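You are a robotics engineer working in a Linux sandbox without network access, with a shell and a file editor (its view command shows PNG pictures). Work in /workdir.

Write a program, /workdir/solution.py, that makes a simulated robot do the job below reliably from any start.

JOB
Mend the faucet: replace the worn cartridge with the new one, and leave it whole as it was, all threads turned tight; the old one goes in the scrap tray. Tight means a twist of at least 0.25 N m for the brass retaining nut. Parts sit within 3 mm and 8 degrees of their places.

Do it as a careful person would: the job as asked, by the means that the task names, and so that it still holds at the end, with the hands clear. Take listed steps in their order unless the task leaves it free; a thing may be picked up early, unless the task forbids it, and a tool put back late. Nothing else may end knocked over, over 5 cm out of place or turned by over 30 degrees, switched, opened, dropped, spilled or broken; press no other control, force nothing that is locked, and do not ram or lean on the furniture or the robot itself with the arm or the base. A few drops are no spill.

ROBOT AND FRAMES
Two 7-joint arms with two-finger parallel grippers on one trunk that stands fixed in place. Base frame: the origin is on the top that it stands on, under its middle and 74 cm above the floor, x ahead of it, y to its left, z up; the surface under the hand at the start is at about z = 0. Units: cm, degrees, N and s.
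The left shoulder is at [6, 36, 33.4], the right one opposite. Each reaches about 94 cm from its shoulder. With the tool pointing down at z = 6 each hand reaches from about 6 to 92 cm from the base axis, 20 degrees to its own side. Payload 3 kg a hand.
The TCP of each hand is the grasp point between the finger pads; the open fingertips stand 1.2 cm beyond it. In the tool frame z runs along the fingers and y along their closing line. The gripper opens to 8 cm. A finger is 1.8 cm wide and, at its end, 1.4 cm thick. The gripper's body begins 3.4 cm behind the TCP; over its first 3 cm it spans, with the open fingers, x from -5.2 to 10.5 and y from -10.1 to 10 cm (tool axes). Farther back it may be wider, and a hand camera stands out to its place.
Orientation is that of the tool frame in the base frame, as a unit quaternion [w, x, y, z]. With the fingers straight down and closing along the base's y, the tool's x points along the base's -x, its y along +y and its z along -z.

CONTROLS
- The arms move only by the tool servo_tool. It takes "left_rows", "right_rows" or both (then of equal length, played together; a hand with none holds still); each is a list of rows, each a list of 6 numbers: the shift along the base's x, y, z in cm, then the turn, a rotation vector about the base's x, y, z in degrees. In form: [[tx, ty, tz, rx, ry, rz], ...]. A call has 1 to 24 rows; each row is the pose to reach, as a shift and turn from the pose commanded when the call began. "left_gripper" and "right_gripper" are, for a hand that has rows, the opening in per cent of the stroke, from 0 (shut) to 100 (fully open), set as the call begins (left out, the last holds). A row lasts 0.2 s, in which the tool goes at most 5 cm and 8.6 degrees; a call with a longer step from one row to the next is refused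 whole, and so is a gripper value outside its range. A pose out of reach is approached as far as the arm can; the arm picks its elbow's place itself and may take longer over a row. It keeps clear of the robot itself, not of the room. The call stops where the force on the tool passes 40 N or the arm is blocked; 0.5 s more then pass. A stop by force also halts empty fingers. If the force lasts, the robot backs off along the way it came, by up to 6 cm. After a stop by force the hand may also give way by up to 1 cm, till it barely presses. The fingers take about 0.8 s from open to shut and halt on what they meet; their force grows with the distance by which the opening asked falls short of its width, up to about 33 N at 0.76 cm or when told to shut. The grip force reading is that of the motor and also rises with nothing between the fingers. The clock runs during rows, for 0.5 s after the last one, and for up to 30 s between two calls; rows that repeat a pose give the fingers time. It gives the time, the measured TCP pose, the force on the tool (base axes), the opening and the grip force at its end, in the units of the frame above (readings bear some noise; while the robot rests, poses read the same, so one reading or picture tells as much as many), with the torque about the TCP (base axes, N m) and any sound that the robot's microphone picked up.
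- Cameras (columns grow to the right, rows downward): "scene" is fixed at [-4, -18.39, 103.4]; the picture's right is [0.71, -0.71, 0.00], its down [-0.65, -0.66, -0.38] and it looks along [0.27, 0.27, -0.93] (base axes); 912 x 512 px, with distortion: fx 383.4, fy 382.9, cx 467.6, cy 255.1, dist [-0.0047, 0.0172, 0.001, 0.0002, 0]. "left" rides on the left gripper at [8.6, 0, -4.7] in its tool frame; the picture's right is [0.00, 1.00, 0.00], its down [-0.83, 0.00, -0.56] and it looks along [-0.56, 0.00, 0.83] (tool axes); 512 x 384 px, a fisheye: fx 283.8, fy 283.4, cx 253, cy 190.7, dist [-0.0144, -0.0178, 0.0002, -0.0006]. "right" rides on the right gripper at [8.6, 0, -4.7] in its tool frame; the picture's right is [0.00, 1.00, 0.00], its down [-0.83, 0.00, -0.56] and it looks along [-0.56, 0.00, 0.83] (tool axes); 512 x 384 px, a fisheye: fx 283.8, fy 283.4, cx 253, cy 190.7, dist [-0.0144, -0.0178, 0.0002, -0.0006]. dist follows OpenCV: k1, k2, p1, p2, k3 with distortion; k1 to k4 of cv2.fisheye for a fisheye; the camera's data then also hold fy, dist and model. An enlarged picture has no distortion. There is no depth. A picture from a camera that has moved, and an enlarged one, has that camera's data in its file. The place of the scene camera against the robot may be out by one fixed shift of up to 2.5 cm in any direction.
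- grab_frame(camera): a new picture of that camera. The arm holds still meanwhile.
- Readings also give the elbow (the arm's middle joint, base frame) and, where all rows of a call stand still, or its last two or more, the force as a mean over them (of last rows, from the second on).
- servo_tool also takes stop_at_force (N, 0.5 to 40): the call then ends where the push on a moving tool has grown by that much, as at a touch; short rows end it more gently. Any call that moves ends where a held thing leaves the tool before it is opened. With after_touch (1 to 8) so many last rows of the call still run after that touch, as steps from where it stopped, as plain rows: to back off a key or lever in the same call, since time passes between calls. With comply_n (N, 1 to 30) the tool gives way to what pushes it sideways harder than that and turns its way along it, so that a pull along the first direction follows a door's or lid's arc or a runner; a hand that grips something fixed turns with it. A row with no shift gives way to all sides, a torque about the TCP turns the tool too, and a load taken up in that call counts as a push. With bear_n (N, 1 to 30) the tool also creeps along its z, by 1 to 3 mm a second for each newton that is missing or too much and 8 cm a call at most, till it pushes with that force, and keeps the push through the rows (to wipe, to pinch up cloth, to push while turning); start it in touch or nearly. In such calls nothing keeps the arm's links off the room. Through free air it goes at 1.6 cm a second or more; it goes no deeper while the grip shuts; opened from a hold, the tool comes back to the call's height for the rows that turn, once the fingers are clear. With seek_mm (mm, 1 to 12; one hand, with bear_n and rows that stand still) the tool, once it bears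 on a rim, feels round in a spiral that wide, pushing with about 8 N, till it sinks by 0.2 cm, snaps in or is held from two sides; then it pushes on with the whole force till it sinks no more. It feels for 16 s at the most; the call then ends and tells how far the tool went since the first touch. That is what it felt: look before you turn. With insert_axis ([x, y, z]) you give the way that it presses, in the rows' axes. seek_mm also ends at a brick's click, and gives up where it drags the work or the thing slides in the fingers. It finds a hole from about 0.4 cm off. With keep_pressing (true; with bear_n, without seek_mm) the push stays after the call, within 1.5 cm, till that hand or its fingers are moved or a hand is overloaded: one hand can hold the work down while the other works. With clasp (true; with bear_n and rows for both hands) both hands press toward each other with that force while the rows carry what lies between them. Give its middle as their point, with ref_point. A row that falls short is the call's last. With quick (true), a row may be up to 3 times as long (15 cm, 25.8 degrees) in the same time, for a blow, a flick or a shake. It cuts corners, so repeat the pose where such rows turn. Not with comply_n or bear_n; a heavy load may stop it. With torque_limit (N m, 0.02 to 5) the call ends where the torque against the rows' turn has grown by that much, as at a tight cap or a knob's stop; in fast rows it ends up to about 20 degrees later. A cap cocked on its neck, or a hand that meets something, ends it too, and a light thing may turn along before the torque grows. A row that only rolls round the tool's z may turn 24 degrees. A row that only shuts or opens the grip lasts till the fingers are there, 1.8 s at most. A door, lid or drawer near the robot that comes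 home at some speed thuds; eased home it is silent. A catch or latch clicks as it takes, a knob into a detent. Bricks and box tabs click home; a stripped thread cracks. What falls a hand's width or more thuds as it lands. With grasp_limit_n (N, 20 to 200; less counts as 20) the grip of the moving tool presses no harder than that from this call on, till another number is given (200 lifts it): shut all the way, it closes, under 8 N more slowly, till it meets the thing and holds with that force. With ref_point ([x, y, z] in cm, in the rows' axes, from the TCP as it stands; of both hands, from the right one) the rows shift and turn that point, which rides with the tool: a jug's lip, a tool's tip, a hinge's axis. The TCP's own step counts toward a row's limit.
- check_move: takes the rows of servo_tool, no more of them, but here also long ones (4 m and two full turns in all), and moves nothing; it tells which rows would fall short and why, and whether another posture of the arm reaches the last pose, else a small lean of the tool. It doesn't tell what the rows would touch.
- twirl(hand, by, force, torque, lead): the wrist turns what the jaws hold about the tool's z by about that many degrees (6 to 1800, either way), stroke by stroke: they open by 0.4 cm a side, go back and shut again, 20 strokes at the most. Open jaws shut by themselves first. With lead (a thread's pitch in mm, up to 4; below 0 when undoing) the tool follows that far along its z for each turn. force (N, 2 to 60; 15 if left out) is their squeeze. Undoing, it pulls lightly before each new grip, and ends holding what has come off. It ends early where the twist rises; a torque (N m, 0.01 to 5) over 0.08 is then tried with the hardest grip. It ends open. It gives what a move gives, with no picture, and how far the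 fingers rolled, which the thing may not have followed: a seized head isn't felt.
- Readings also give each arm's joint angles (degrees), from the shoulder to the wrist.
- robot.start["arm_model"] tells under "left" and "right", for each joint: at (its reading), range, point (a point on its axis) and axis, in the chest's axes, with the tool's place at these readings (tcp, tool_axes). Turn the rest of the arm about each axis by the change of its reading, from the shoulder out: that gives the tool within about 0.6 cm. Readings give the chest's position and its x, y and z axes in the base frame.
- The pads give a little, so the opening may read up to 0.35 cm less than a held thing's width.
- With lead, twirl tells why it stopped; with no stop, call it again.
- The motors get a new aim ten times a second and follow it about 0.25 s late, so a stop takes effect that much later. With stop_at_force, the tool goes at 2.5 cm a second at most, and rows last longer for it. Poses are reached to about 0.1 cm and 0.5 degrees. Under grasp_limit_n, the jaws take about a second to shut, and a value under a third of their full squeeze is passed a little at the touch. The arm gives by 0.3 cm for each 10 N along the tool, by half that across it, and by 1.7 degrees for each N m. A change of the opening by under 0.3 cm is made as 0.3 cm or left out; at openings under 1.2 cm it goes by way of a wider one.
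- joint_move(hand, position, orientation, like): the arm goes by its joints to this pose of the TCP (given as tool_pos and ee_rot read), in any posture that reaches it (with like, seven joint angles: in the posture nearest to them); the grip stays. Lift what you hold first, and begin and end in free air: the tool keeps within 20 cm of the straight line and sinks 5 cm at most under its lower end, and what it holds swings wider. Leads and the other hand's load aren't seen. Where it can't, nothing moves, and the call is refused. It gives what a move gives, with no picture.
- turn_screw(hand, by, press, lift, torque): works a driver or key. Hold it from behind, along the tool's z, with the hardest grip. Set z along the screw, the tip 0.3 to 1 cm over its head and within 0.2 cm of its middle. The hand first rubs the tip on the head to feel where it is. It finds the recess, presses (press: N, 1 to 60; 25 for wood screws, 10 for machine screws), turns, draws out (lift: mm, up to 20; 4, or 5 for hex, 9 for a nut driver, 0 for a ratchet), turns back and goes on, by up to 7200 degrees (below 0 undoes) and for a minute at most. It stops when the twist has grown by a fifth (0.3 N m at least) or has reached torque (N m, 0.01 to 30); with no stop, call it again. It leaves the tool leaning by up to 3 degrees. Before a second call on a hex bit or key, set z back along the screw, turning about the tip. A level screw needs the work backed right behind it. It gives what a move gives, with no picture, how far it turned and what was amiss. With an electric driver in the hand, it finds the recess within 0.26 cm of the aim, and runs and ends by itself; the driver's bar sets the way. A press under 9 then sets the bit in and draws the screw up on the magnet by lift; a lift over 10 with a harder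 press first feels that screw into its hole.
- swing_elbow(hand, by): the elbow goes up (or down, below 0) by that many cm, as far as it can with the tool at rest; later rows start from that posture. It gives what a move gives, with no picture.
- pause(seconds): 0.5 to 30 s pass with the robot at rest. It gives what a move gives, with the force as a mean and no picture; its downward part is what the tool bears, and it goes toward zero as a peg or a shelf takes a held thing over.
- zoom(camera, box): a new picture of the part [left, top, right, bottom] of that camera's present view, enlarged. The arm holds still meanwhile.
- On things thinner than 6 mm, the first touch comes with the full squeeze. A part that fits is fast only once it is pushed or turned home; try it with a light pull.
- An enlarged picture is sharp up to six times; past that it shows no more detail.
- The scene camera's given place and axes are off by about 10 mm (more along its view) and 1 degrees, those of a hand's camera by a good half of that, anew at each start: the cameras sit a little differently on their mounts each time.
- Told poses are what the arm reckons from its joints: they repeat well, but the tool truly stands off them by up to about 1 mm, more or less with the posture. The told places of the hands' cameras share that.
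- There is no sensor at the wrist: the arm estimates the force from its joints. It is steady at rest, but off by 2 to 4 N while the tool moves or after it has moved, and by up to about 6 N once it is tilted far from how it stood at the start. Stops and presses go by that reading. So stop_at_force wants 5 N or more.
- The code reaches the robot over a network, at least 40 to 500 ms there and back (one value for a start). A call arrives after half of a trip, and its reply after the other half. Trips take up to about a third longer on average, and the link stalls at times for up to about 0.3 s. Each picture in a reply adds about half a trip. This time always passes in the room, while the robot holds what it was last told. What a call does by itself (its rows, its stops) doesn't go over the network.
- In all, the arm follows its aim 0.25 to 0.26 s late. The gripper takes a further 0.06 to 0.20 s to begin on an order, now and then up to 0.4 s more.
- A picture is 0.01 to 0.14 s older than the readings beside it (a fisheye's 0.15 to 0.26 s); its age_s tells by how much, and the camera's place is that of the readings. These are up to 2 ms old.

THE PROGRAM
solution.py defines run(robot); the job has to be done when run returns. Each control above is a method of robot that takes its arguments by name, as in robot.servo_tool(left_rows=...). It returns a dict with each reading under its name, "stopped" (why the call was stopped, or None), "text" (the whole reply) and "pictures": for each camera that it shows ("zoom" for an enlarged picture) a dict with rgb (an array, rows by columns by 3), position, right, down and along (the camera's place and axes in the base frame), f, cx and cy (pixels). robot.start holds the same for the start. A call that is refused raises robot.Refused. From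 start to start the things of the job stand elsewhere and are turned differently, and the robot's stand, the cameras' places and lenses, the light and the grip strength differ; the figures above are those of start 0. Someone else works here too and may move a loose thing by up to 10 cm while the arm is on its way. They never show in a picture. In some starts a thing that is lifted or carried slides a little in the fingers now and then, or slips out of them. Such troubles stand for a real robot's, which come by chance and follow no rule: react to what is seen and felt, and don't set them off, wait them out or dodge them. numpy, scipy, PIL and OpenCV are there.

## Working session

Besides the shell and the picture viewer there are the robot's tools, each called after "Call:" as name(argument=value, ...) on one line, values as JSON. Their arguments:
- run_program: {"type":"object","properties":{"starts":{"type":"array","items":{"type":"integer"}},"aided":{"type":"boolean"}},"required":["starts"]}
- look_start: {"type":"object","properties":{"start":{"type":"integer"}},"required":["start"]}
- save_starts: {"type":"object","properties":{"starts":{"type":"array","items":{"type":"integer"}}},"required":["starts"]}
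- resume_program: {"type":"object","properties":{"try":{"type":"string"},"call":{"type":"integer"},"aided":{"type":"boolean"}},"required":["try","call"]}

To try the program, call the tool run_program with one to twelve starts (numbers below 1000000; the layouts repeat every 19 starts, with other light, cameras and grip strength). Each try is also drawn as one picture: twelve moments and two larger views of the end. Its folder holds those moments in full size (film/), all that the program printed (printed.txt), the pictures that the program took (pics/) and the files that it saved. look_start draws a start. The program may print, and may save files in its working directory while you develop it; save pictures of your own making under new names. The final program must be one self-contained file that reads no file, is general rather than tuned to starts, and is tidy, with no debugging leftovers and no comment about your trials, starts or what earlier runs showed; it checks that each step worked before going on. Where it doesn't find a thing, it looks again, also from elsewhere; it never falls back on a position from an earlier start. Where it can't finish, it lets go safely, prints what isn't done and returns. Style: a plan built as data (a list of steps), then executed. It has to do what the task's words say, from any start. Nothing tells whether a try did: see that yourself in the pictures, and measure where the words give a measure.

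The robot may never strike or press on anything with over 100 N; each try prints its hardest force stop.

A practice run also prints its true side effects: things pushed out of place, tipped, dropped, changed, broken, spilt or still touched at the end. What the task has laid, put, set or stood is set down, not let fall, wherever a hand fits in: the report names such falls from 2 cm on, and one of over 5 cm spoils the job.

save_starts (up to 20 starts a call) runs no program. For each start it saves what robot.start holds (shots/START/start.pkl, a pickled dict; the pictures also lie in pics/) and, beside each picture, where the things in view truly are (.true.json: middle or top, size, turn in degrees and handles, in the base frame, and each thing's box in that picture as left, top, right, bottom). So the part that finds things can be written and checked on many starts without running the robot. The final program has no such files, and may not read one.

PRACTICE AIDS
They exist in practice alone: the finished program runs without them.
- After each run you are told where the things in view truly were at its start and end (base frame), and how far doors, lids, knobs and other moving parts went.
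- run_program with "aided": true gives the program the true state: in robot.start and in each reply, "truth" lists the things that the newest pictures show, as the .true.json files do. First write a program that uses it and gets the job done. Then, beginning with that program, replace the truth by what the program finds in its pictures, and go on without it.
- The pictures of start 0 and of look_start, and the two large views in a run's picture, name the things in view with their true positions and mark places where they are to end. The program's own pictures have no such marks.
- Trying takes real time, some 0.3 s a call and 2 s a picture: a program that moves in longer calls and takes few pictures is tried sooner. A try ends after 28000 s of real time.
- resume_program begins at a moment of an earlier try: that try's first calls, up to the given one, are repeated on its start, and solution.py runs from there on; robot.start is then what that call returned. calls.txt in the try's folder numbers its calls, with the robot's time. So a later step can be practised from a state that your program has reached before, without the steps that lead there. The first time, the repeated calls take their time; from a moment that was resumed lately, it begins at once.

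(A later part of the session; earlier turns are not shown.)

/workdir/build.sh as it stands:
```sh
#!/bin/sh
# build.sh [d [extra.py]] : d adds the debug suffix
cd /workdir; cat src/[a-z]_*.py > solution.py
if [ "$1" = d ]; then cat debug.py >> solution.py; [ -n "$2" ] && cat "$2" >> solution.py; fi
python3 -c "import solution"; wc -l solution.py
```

View /workdir/v/end049.png

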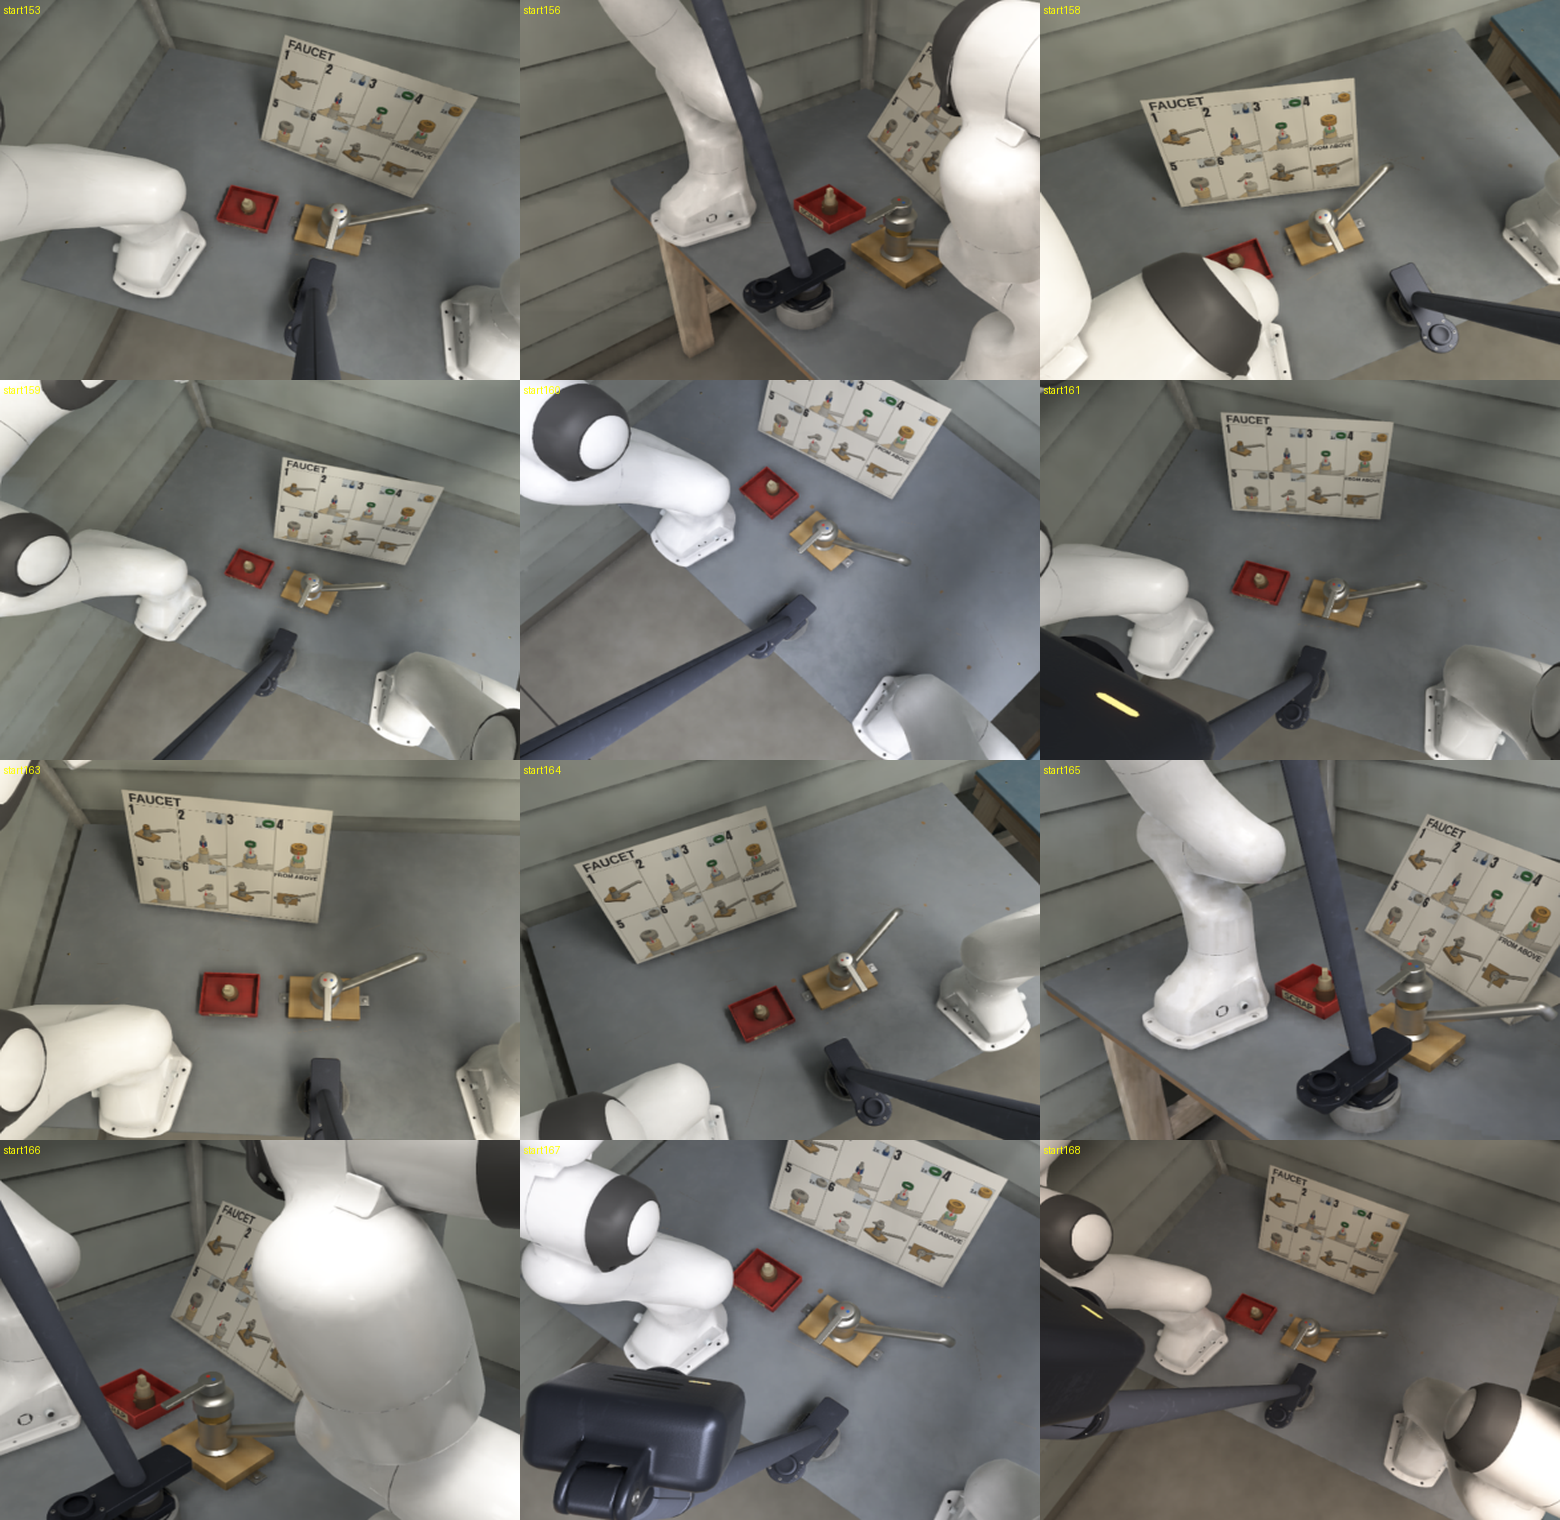

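```bash
cd /workdir; d=runs/048_start145; grep -n -B7 -A3 '!!' $d/log.txt | cut -c1-250 | head -70; grep -n leaflet $d/log.txt | cut -c1-200 | head
```

```text
43-[157 488s]   j028 dome: [40.   -0.01  3.92] y-0.1 l0.3 sup 0.64 
44-[158 493s]    servo_tool left p=[40.05, 0.06, 4.66] F=[-0.6, 0.9, -0.1] Tz=-0.04 w=5.88 stopped in row 5 (left hand): the force on the tool changed by as much as was asked; the commanded pose now li  
45-[160 500s]   j029 dome: [40.    0.05  2.7 ] y-0.3 l1.1 sup 0.73 
46-[160 500s]   j030 dome: [40.    0.05  2.71] y-0.3 l1.2 sup 0.73 
47-[160 500s]   j031 dome: [40.21 -0.02  2.77] y0.7 l27.4 sup 0.48 
48-[160 500s]   j032 dome: [40.02  0.04  2.73] y-0.3 l1.7 sup 0.71 
49-[160 500s]   j033 dome: [40.02  0.05  2.71] y-0.2 l1.5 sup 0.68 
50:[160 500s] !! take off the dome: the dome doesn't come to stand where it should
51-[165 524s]   j034 dome: [40.12 -0.07  3.96] y-164.7 l1.0 sup 0.75 
52-[165 524s]   j035 dome: [40.12 -0.07  3.96] y-164.8 l1.4 sup 0.74 
53-[165 524s]   j036 dome: [40.16 -0.08  4.13] y-164.7 l5.1 sup 0.50 
--
111-[288 1138s]   j075 new cartridge: [ 22.61 -10.07  11.62] y0.7 l6.0 sup 0.63 
112-[288 1138s]   j076 new cartridge: [22.6  -9.85 11.63] y0.6 l2.5 sup 0.81 
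113-[288 1138s]   j077 barrel: [ 22.62 -10.07   0.  ] y-0.0 l0.1 sup 0.82 
114-[295 1163s]   j078 new cartridge: [ 22.68 -10.03   8.1 ] y1.4 l3.0 sup 0.76 
115-[295 1163s] STEP 11 put on the ring
116-[297 1169s]  plan ring (2 calls): left w3.6 pick [39.97 25.06  1.43] y-75 l0 -> [ 22.52 -10.02  12.52] y-75 l0
117-[303 1180s]   j079 ring: None sup 0.00 
118:[303 1180s] !! put on the ring: the ring isn't where it was
119-[309 1191s]   j080 ring: [35.71 29.92 -0.32] y-1.1 l18.1 sup 0.98 
120-[309 1191s]   j081 ring: [36.81 30.74  1.62] y-38.6 l95.7 sup 0.52 
121-[320 1215s]   j082 ring: [36.07 30.17 -0.05] y-0.1 l2.8 sup 0.88 
--
144-[348 1295s]   j103 new cartridge: [ 22.51 -10.01   8.13] y1.2 l3.0 sup 0.54 
145-[351 1313s]    servo_tool left p=[22.5, -9.97, 12.48] F=[1.4, 0.7, 1.1] Tz=0.12 w=3.63 stopped in row 3 (left hand): the force on the tool changed by as much as was asked; the commanded pose now li  
146-[355 1321s]   j104 ring: [ 22.59 -10.03  11.1 ] y-0.1 l0.4 sup 0.87 
147-[355 1321s] STEP 12 put on the nut
148-[357 1325s]  plan nut (2 calls): left w5.15 pick [42.15 15.6   2.2 ] y-67 l0 -> [ 22.52 -10.02  12.2 ] y-105 l0
149-[362 1334s]   j105 nut: [42.09 15.63  0.01] y38.5 l0.0 sup 0.95 
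150-[364 1338s]    servo_tool left p=[42.01, 15.66, 4.28] F=[0.0, 1.0, -2.1] Tz=-0.02 w=6.72 stopped in row 6 (left hand): the force on the tool changed by as much as was asked; the commanded pose now li  
151:[364 1338s] !! put on the nut: the hand met something on its way to the nut
152-[370 1350s]   j106 nut: [42.01 15.59  0.1 ] y3.8 l3.1 sup 0.94 
153-[370 1350s]   j107 nut: [42.06 15.52  2.56] y-3.4 l160.4 sup 0.56 
154-[370 1351s]   j108 nut: None sup 0.00 
--
249-[492 1843s]   j187 lever: [ 22.68 -10.02  14.92] y1.0 l2.2 sup 0.77 
250-[492 1843s]   j188 lever: [ 22.67 -10.02  14.92] y1.1 l2.1 sup 0.78 
251-[492 1843s]   j189 lever: [ 22.61 -10.02  14.92] y1.2 l0.0 sup 0.79 
252-[492 1843s]   j190 lever: [ 22.64 -10.03  14.94] y0.8 l0.0 sup 0.67 
253-[493 1853s]    servo_tool left p=[22.64, -9.98, 15.27] F=[-0.3, 2.0, -1.3] Tz=0.15 w=3.75 stopped in row 8 (left hand): it sank and bears again, or is held from two sides; the commanded pose is now th  ['the left tool went since the first touch: 
254-[497 1861s]   j191 lever: [22.56 -9.97 13.8 ] y2.1 l0.0 sup 0.67 
255-[497 1861s] STEP 16 take the hands away
256:[499 1866s] !! The faucet is mended.
257-[499 1866s] end
5:[13 83s]   j003 leaflet: [69.4   4.77  0.02] y165.0 l1.8 sup 0.93 
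10:[58 206s]   j006 leaflet: [65.9   6.51  0.03] y167.0 l2.3 sup 0.89 
```

```bash
cd /workdir; sed -n 1,175p src/d_things.py
```

```text
# ---------------------------------------------------------------- the things
# A part's frame has its origin in the middle of its underside and, once it is seated, the faucet's axes.

RED, BLUE, GREEN = (0.83, -0.11), (-0.29, 0.31), (-0.59, -0.53)
BRASS, BROWN, WOOD = (0.24, -0.55), (0.26, -0.3), (0.18, -0.33)

LEVER = Shape(Lathe((0, 0), (1.9, 0), (1.9, 1.85), (1.82, 2.08), (1.6, 2.2), (0, 2.2)),
              Box((-8.4, -0.62, 1.3), (-1.7, 0.62, 2.15)),
              *(tube(2.1, 2.21, 0.275, frame=Pose((0, y, 0))) for y in (-0.6, 0.6)))
DOME = Shape(Lathe((2.75, 0), (3.0, 0), (3.0, 2.17), (2.85, 2.55), (2.5, 2.9), (2.0, 3.1), (1.33, 3.1), (1.33, 2.8),
                   (2.0, 2.8), (2.75, 2.2)))
NUT = Shape(Lathe((2.3, 0), (2.63, 0), (2.63, 2.5), (1.3, 2.5), (1.3, 2.1), (2.3, 2.1), sides=12))
RING = Shape(tube(0, 1.0, 1.82, 1.22))
TAB = Box((-2.15, -0.25, 1.75), (-1.6, 0.25, 2.3))
CARTRIDGE = Shape(tube(0, 2.6, 1.76), tube(2.6, 4.7, 1.16), Box((-0.5, -0.5, 4.7), (0.5, 0.5, 6.8)), TAB)
BLOCK = Box((-4.75, -7.5, 0), (4.75, 7.5, 2))
FAUCET = Shape(BLOCK, Box((-1, -9.5, 0), (1, 9.5, 0.4)), tube(2, 2.3, 3.22), tube(2.3, 8.4, 2.56),
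               rod(vec(0, 0, 4.7), vec(7.5, -17.9, 12.3), 1.05), rod(vec(7.4, -17.7, 12.6), vec(8, -19.1, 9.6), 1.05))
BARREL = Shape(tube(8.4, 10.7, 2.25, 1.81), Box((-2.23, -0.35, 10.15), (-1.8, 0.35, 10.7)))
TRAY_FLOOR = Box((-5, -6, 0), (5, 6, 0.4))
TRAY = Shape(TRAY_FLOOR, *(Box((5 * s, -6, 0), (4.7 * s, 6, 3)) for s in (-1, 1)),
             *(Box((-5, 6 * s, 0), (5, 5.7 * s, 3)) for s in (-1, 1)))
PAGE = Pose((-9.65, 0, 0), turn(ry=30))
LEAFLET = Shape(Box((0, -21, 0), (0.02, 21, 30.6), PAGE), pitch=3)
ROUND_LEAFLET = Shape(Box((-0.7, -22, -1), (5, 22, 31.5), PAGE), Box((0, -22, 0), (10.5, 22, 18)), pitch=9)
WALLS = Shape(Box((48, -80, 0), (70, 80, 120)), Box((-50, 61, 0), (70, 80, 120)), pitch=99)
DOTS_HEIGHT, DOTS_APART, DOT_AREA = 16.1, 1.2, 0.24
THREAD_PITCH_MM = 1.5

UPRIGHT, ON_SIDE, UPSIDE_DOWN = turn(), turn(rx=90), turn(rx=180)
ROLLED = (turn(ry=90), turn(ry=90) @ turn(rz=45))

# z: the TCP's height on the upright part; middle: where to hold it otherwise; cost: how much worse than others it is;
# flats: the turns that the fingers may have about the part, if it isn't round there; shoulder: the height of a wider
# piece below; x: how far off the part's axis it lies.
Grip = namedtuple("Grip", "z middle width cost flats shoulder x", defaults=(0, None, 0, 0))
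STEM, NECK = Grip(6.1, 5.9, 1.0, 0, (0, 90, 180, 270), 4.7), Grip(4.0, 3.7, 2.3, 1.5, None, 2.6)
BODY, ENDS, FINGERTIPS = Grip(1.4, 1.1, 3.55, 3), Grip(3.4, 3.4, 6.8, 15), Grip(0, 0, 0)
HUB = Grip(1.4, 0.9, 3.8, 0, (180, 200, 160, 218, 142, 0, 20, 340, 38, 322))
HANDLE, BLADE = Grip(1.7, 1.7, 1.24, 15, (180, 0), 0, -5), Grip(1.72, 1.72, 0.85, 15, None, 0, -5)

# repeat: the turn after which it looks the same (0: round); ways: how it can lie; seat: its height in the faucet;
# mouth: the height at which it meets the close fit; guide: the thing that it is lined up with; plain: the share of its
# edges that one close look has to bear out.
Kind = namedtuple("Kind", "shape colour repeat ways seat mouth guide plain grips", defaults=(None,) * 5)
NEW_CARTRIDGE = Kind(CARTRIDGE, BLUE, 360, (UPRIGHT, *ROLLED), 8.5, 10.7, "barrel", 0.5, [STEM, NECK, BODY, ENDS])
KINDS = {
    "lever": Kind(LEVER, None, 360, (UPRIGHT, UPSIDE_DOWN, ON_SIDE, ON_SIDE.T), 13.9, 15.3, "dome", 0.5,
                  [HUB, HANDLE, BLADE]),
    "dome": Kind(DOME, None, 0, (UPRIGHT, UPSIDE_DOWN, ON_SIDE), 10.4, 12.5, "nut", 0.52, [Grip(1.8, 1.1, 6.0)]),
    "nut": Kind(NUT, BRASS, 30, (UPRIGHT, UPSIDE_DOWN, ON_SIDE @ turn(rz=15)), 10.0, 11.2, "barrel", 0.68,
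                [Grip(2.2, 1.2, 5.15, 0, range(15, 360, 30))]),
    "ring": Kind(RING, GREEN, 0, (UPRIGHT, ON_SIDE), 11.1, 13.2, "new cartridge", 0.65, [Grip(1.42, 0.5, 3.6)]),
    "new cartridge": NEW_CARTRIDGE,
    "worn cartridge": NEW_CARTRIDGE._replace(colour=BROWN),
    "faucet": Kind(FAUCET, WOOD, 360, (UPRIGHT,)),
    "barrel": Kind(BARREL, BRASS, 360, (UPRIGHT,)),
    "tray": Kind(TRAY, RED, 180, (UPRIGHT,)),
    "leaflet": Kind(LEAFLET, None, 360, (UPRIGHT,)),
}
STACK = ("worn cartridge", "ring", "nut", "dome", "lever")


def middle_of(shape):
    return (shape.low + shape.high) / 2 * UP


def core_of(shape):
    """The middle of a thing's main piece, or the foot of its axis if that piece isn't round."""
    main = shape.pieces[0]
    return main.corners[:, 1].max() / 2 * UP if isinstance(main, Lathe) else np.zeros(3)


def travel_of(shape, a, b):
    """How far the shape's points lie apart in the two poses, on average."""
    return np.linalg.norm(a(shape.skin) - b(shape.skin), axis=1).mean()


def resting(shape, R, point):
    """The shape turned by R, with that point of it over the origin and its lowest one at height 0."""
    return Pose(-R @ point * [1, 1, 0] - UP * (shape.skin @ R[2]).min(), R)


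def rests(kind, way, step):
    """The poses of a thing that lies that way, turned about its core in steps that suit the given one."""
    pose = resting(kind.shape, way, core_of(kind.shape))
    period = kind.repeat if abs(way[2, 2]) > 0.5 else 360
    radius = np.linalg.norm(pose(kind.shape.skin)[:, :2], axis=1).max()
    count = max(1, int(np.ceil(np.radians(period) * radius / (3 * step))))
    return [Pose(R=turn(rz=period * k / count)) * pose for k in range(count)]


def cocked(kind):
    """The attitudes in which a part may have come to rest askew on the faucet."""
    tilts = range(15, {LEVER: 16, CARTRIDGE: 106}.get(kind.shape, 46), 15)
    spins = {LEVER: range(0, 360, 8), CARTRIDGE: (0, 45)}.get(kind.shape, (0,))
    return [turn(rz=side) @ turn(ry=tilt) @ turn(rz=spin) for tilt, spin in product(tilts, spins)
            for side in np.linspace(0, 360, int(22 * np.sin(np.radians(tilt))) + 1, endpoint=False)]


class Room:
    """What stands on the bench, as far as it is known, and the robot's own fixed parts."""

    def __init__(self):
        foot = Shape(tube(0, 7, 4.5), Box((-13, -2.8, 6.5), (7.4, 2.8, 9.2)), pitch=3)
        pole = Shape(rod(9 * UP, vec(-16.5, 0, 89), 2.2), pitch=3)
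        base = Shape(Box((-15, -9, 0), (7.2, 9, 2.5)), tube(0, 21, 9.3), tube(21, 40, 7), pitch=3)
        self.fixed = [Solid(shape, Pose()) for shape in (foot, pole)]
        self.fixed += [Solid(base, Pose((6, y, 0))) for y in (-36, 36)]
        self.poses = {}

    def solid(self, name):
        return Solid(ROUND_LEAFLET if name == "leaflet" else KINDS[name].shape, self.poses[name])

    def solids(self, *without):
        walls = [Solid(WALLS, Pose(self.poses["faucet"].p))] if "faucet" in self.poses else []
        return self.fixed + walls + [self.solid(name) for name in self.poses if name not in without]

    def things(self, *without):
        """The solids whose shapes are true enough to tell their edges in a picture."""
        return [self.solid(name) for name in self.poses if name not in ("leaflet", *without)]

    def middle(self, name):
        return self.poses[name](middle_of(KINDS[name].shape))

    def core(self, name):
        return self.poses[name](core_of(KINDS[name].shape))

    def ground(self, places):
        """The height of what a part would lie on at each place."""
        heights = np.zeros(len(places))
        for name, slab in (("faucet", BLOCK), ("tray", TRAY_FLOOR)):
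            if name in self.poses:
                over = slab.gap(self.poses[name].local(places) * [1, 1, 0] + 0.2 * UP) < 0
                heights[over] = 2 * slab.half[2]
        return heights

    def grounded(self, name, pose):
        """The pose at the height at which the part's main piece lies on what is under it."""
        points = pose(KINDS[name].shape.pieces[0].skin(0.3))
        return pose.moved((self.ground(points.mean(axis=0)[None])[0] - points[:, 2].min()) * UP)

    def seat(self, name):
        return self.poses["faucet"].moved(KINDS[name].seat * UP)

    def on_faucet(self, name):
        offset = self.middle(name) - self.poses["faucet"].p
        return np.hypot(*offset[:2]) < 4 and offset[2] > 8

    def in_tray(self, name):
        points = self.poses["tray"].local(self.poses[name](KINDS[name].shape.skin))
        return (abs(points[:, :2]) < TRAY_FLOOR.half[:2] + 0.3).all() and points[:, 2].min() < 1.2
```

```bash
cd /workdir; ls -d runs/04[5-7]*; cat resume.py; cat debug.py; for d in runs/046* runs/047*; do echo $d; head -3 $d/calls.txt; tail -2 $d/calls.txt; cat $d/printed.txt | cut -c1-160; done
```

```text
runs/045_start100
runs/045_start101
runs/045_start102
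runs/045_start104
runs/045_start107
runs/045_start109
runs/045_start111
runs/045_start112
runs/045_start130
runs/045_start95
runs/045_start96
runs/045_start98
runs/047_start98
import sys,glob,pickle,os
# resume.py RUN STEP [LAST_STEP] [extra.py]
d=glob.glob(f'/workdir/runs/{sys.argv[1]}*')[0]; st=pickle.load(open(f'{d}/state{sys.argv[2]}.pkl','rb'))
last=int(sys.argv[3])+1 if len(sys.argv)>3 else 99
open('/workdir/stop.py','w').write(f'_STATE = {st!r}\nPLAN = PLAN[{sys.argv[2]}:{last}]\n'+(open(sys.argv[4]).read() if len(sys.argv)>4 else ''))
os.system('/workdir/build.sh d stop.py'); print('try',os.path.basename(d),'call',st['calls'])


# ======== development only
import time as _time, pickle as _pickle, os as _os
np.set_printoptions(precision=2, suppress=True, linewidth=170)
_T0 = _time.time(); _N = [0]; _TRUTH = {}; _CALLS = [0]
_NAMES = {"lever": "faucet lever", "dome": "trim dome", "nut": "brass retaining nut", "ring": "pressure ring",
          "new cartridge": "cartridge", "tray": "scrap tray"}
def wrap(a, p=360.0): return (a + p / 2) % p - p / 2
def _p(pose): return f"{pose.p} y{pose.yaw:.1f} l{pose.lean:.1f}" if pose is not None else "None"
def _t(pose): return f"{pose.p} y{Pose(R=turn(*-tilt_between(-UP, pose.R[:, 2])) @ pose.R @ DOWN).yaw:.0f} l{180 - pose.lean:.0f}"
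def _log(*a): _print(f"[{_CALLS[0]} {_time.time() - _T0:.0f}s]", *a, file=open("log.txt", "a"), flush=True)
_print = print
def print(*a): _log("!!", *a); _print(*a)
def _draw(view, solid, others, im, col):
    P, _ = outline(solid, view, max(.1, 5 / view.scale(solid.pose.p)), [*others, *view.fingers])
    for u in view.project(P):
        if view.frames(u, 0): cv2.circle(im, (int(u[0] * 8), int(u[1] * 8)), 6, col, -1, cv2.LINE_AA, 3)
_judge = Eyes.judge
def _judge2(self, views, name, guesses, doubt, reach, axes=None):
    m = _judge(self, views, name, guesses, doubt, reach, axes); _N[0] += 1
    t = _TRUTH.get(_NAMES.get(name, name)); extra = ""
    if t and m.pose is not None and "centre" in t:
        sh = KINDS[name].shape; extra = f"err {m.pose((sh.low + sh.high) / 2) - t['centre']} yaw {wrap(m.pose.yaw - t['yaw'] - 90):.0f}"
    _log(f"  j{_N[0]:03d} {name}: {_p(m.pose)} sup {m.support:.2f}", extra)
    ims = []
    for v in views[:4]:
        im = v.rgb[:, :, ::-1].copy()
        pose = m.pose or (guesses[0] if guesses else None)
        if pose: _draw(v, Solid(KINDS[name].shape, pose), self.room.solids(name), im, (0, 255, 255) if m.pose else (0, 0, 255))
        cv2.putText(im, f"{_N[0]} {name} {m.support:.2f}", (4, 20), 0, .7, (0, 255, 0), 2)
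        ims.append(cv2.copyMakeBorder(im, 0, 512 - im.shape[0], 0, 512 - im.shape[1], 0))
    if ims: cv2.imwrite(f"j{_N[0]:03d}.jpg", np.hstack(ims))
    pp = lambda p: None if p is None else (p.p, p.R)
    _pickle.dump(dict(name=name, pose=pp(m.pose), support=m.support, doubt=doubt, reach=reach, axes=axes, truth=t, guesses=[pp(g) for g in guesses],
        room={k: pp(p) for k, p in self.room.poses.items()}, width=self.pilot.arm.width, tool=pp(self.pilot.arm.pose), held=self.pilot.arm.held,
        grasp=pp(self.pilot.arm.grasp), views=[({**v.picture, "rgb": cv2.imencode(".jpg", v.rgb, [1, 96])[1]}, pp(v.told.inverse() * v.pose), v.grey, [pp(f.pose) for f in v.fingers]) for v in views]), open(f"j{_N[0]:03d}.pkl", "wb"))
    return m
Eyes.judge = _judge2
_transfer = Planner.transfer
def _transfer2(self, name, goals, *a, **k):
    c = _CALLS[0]; t = _transfer(self, name, goals, *a, **k)
    _log(f" plan {name} ({_CALLS[0] - c} calls):", t and f"{t.arm.side} w{t.grip.width} pick {_t(t.pick)} -> {_t(t.place)}")
    return t
Planner.transfer = _transfer2
_cal = Eyes.calibrate
def _cal2(self):
    r = _cal(self); a = self.pilot.arm; _log(" mount", a.mount.p, turn_of(a.mount.R), "views", len(r), "lens", a.lens.p, "grey", a.grey); return r
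Eyes.calibrate = _cal2
_carry = carry_out
def carry_out(job, step):
    _log("STEP", PLAN_ALL.index(step), step.text); pp = lambda p: (p.p.tolist(), p.R.tolist())
    if _STATE and not job.room.poses:
        job.room.poses = {k: Pose(*v) for k, v in _STATE["room"].items()}; job.pilot.arm = job.pilot.arms[_STATE["arm"]]; job.pilot.arms[1].choose_rest(_STATE.get("rest", 38))
        for a, (m, l, g) in zip(job.pilot.arms, _STATE["arms"]): a.mount = Pose(*m); a.lens = Pose(*l); a.lenses = [a.lens] * 20; a.grey = vec(*g)
    _pickle.dump(dict(calls=_CALLS[0], rest=float(job.pilot.arms[1].rest.p[1]), room={k: pp(v) for k, v in job.room.poses.items()}, arm=job.pilot.arms.index(job.arm), head=list(map(float, job.robot.start["pictures"]["scene"]["position"])),
        arms=[(pp(a.mount), pp(a.lens), list(map(float, a.grey))) for a in job.pilot.arms]), open(f"state{PLAN_ALL.index(step)}.pkl", "wb"))
    return _carry(job, step)
PLAN_ALL = list(PLAN); _STATE = None
class _Robot:
    def __init__(s, r): s._r = r; s.start = r.start; s.Refused = r.Refused
    def __getattr__(s, k):
        def call(**a):
            try: r = getattr(s._r, k)(**a); _CALLS[0] += 1
            except s.Refused as e: _CALLS[0] += 1; _log("    REFUSED", k, np.round(a.get("position", 0), 1), str(e)[:100]); raise
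            for t in r.get("truth") or []: _TRUTH[t["name"]] = t
            h = a.get("hand") or ("left" if "left_rows" in a else "right")
            if k not in ("check_move", "zoom", "grab_frame", "pause"):
                w, x, y, z = r[h + "_ee_rot"]; P = Pose(r[h + "_tool_pos"], Rotation.from_quat([x, y, z, w]).as_matrix())
                open("trace.txt", "a").write(f"{_CALLS[0]} t{r['time_s']:.0f} {k[:5]} {h} {_t(P)} w{r[h + '_width']} J{r[h + '_joint angles']} E{r[h + '_elbow']} F{r[h + '_ft_force']} T{r[h + '_wrist_torque']}\n")
            if k == "check_move":
                if "every row" not in r["text"]: _log("    check:", r["text"][:170].replace("\n", " | "))
            elif k not in ("zoom", "grab_frame") and (r.get("stopped") or r.get("heard") or k not in ("servo_tool", "joint_move", "pause") or "bear_n" in a or a.get(h + "_gripper") == 0 or "out of reach" in r["text"]):
                more = [l for l in r["text"].split("\n") if l and not l.startswith(("left_", "right_", "chest", "time", "head", "stopped", "heard", "truth", "left joints", "right joints"))]
                _log(f"   {k} {h} p={r[h + '_tool_pos']} F={r[h + '_ft_force']} Tz={r[h + '_wrist_torque'][2]} w={r[h + '_width']}", (r.get("stopped") or "")[:110], r.get("heard") or "", str(more)[:260] if more else "")
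            return r
        return call
_run = run
def run(robot):
    for t in robot.start.get("truth") or []: _TRUTH[t["name"]] = t
    r = _Robot(robot)
    if _STATE:
        r.start = dict(robot.start); pics = {"scene": {"position": _STATE["head"]}}
        for h in ("left", "right"): reply = r.grab_frame(camera=h); pics[h] = reply["pictures"][h]
        r.start = {**robot.pause(seconds=0.5), "pictures": pics}; _CALLS[0] += 1; _CALLS[0] += _STATE["calls"]
    _run(r); _log("end")
runs/046*
runs/047_start98
1 1.1 s servo_tool
2 3.4 s joint_move
3 4.7 s servo_tool
284 475.4 s joint_move
285 478.9 s joint_move
right the lever: the hand met something on its way to the lever
The faucet is mended.
tail: cannot open 'runs/046*/calls.txt' for reading: No such file or directory
cat: 'runs/046*/printed.txt': No such file or directory
```

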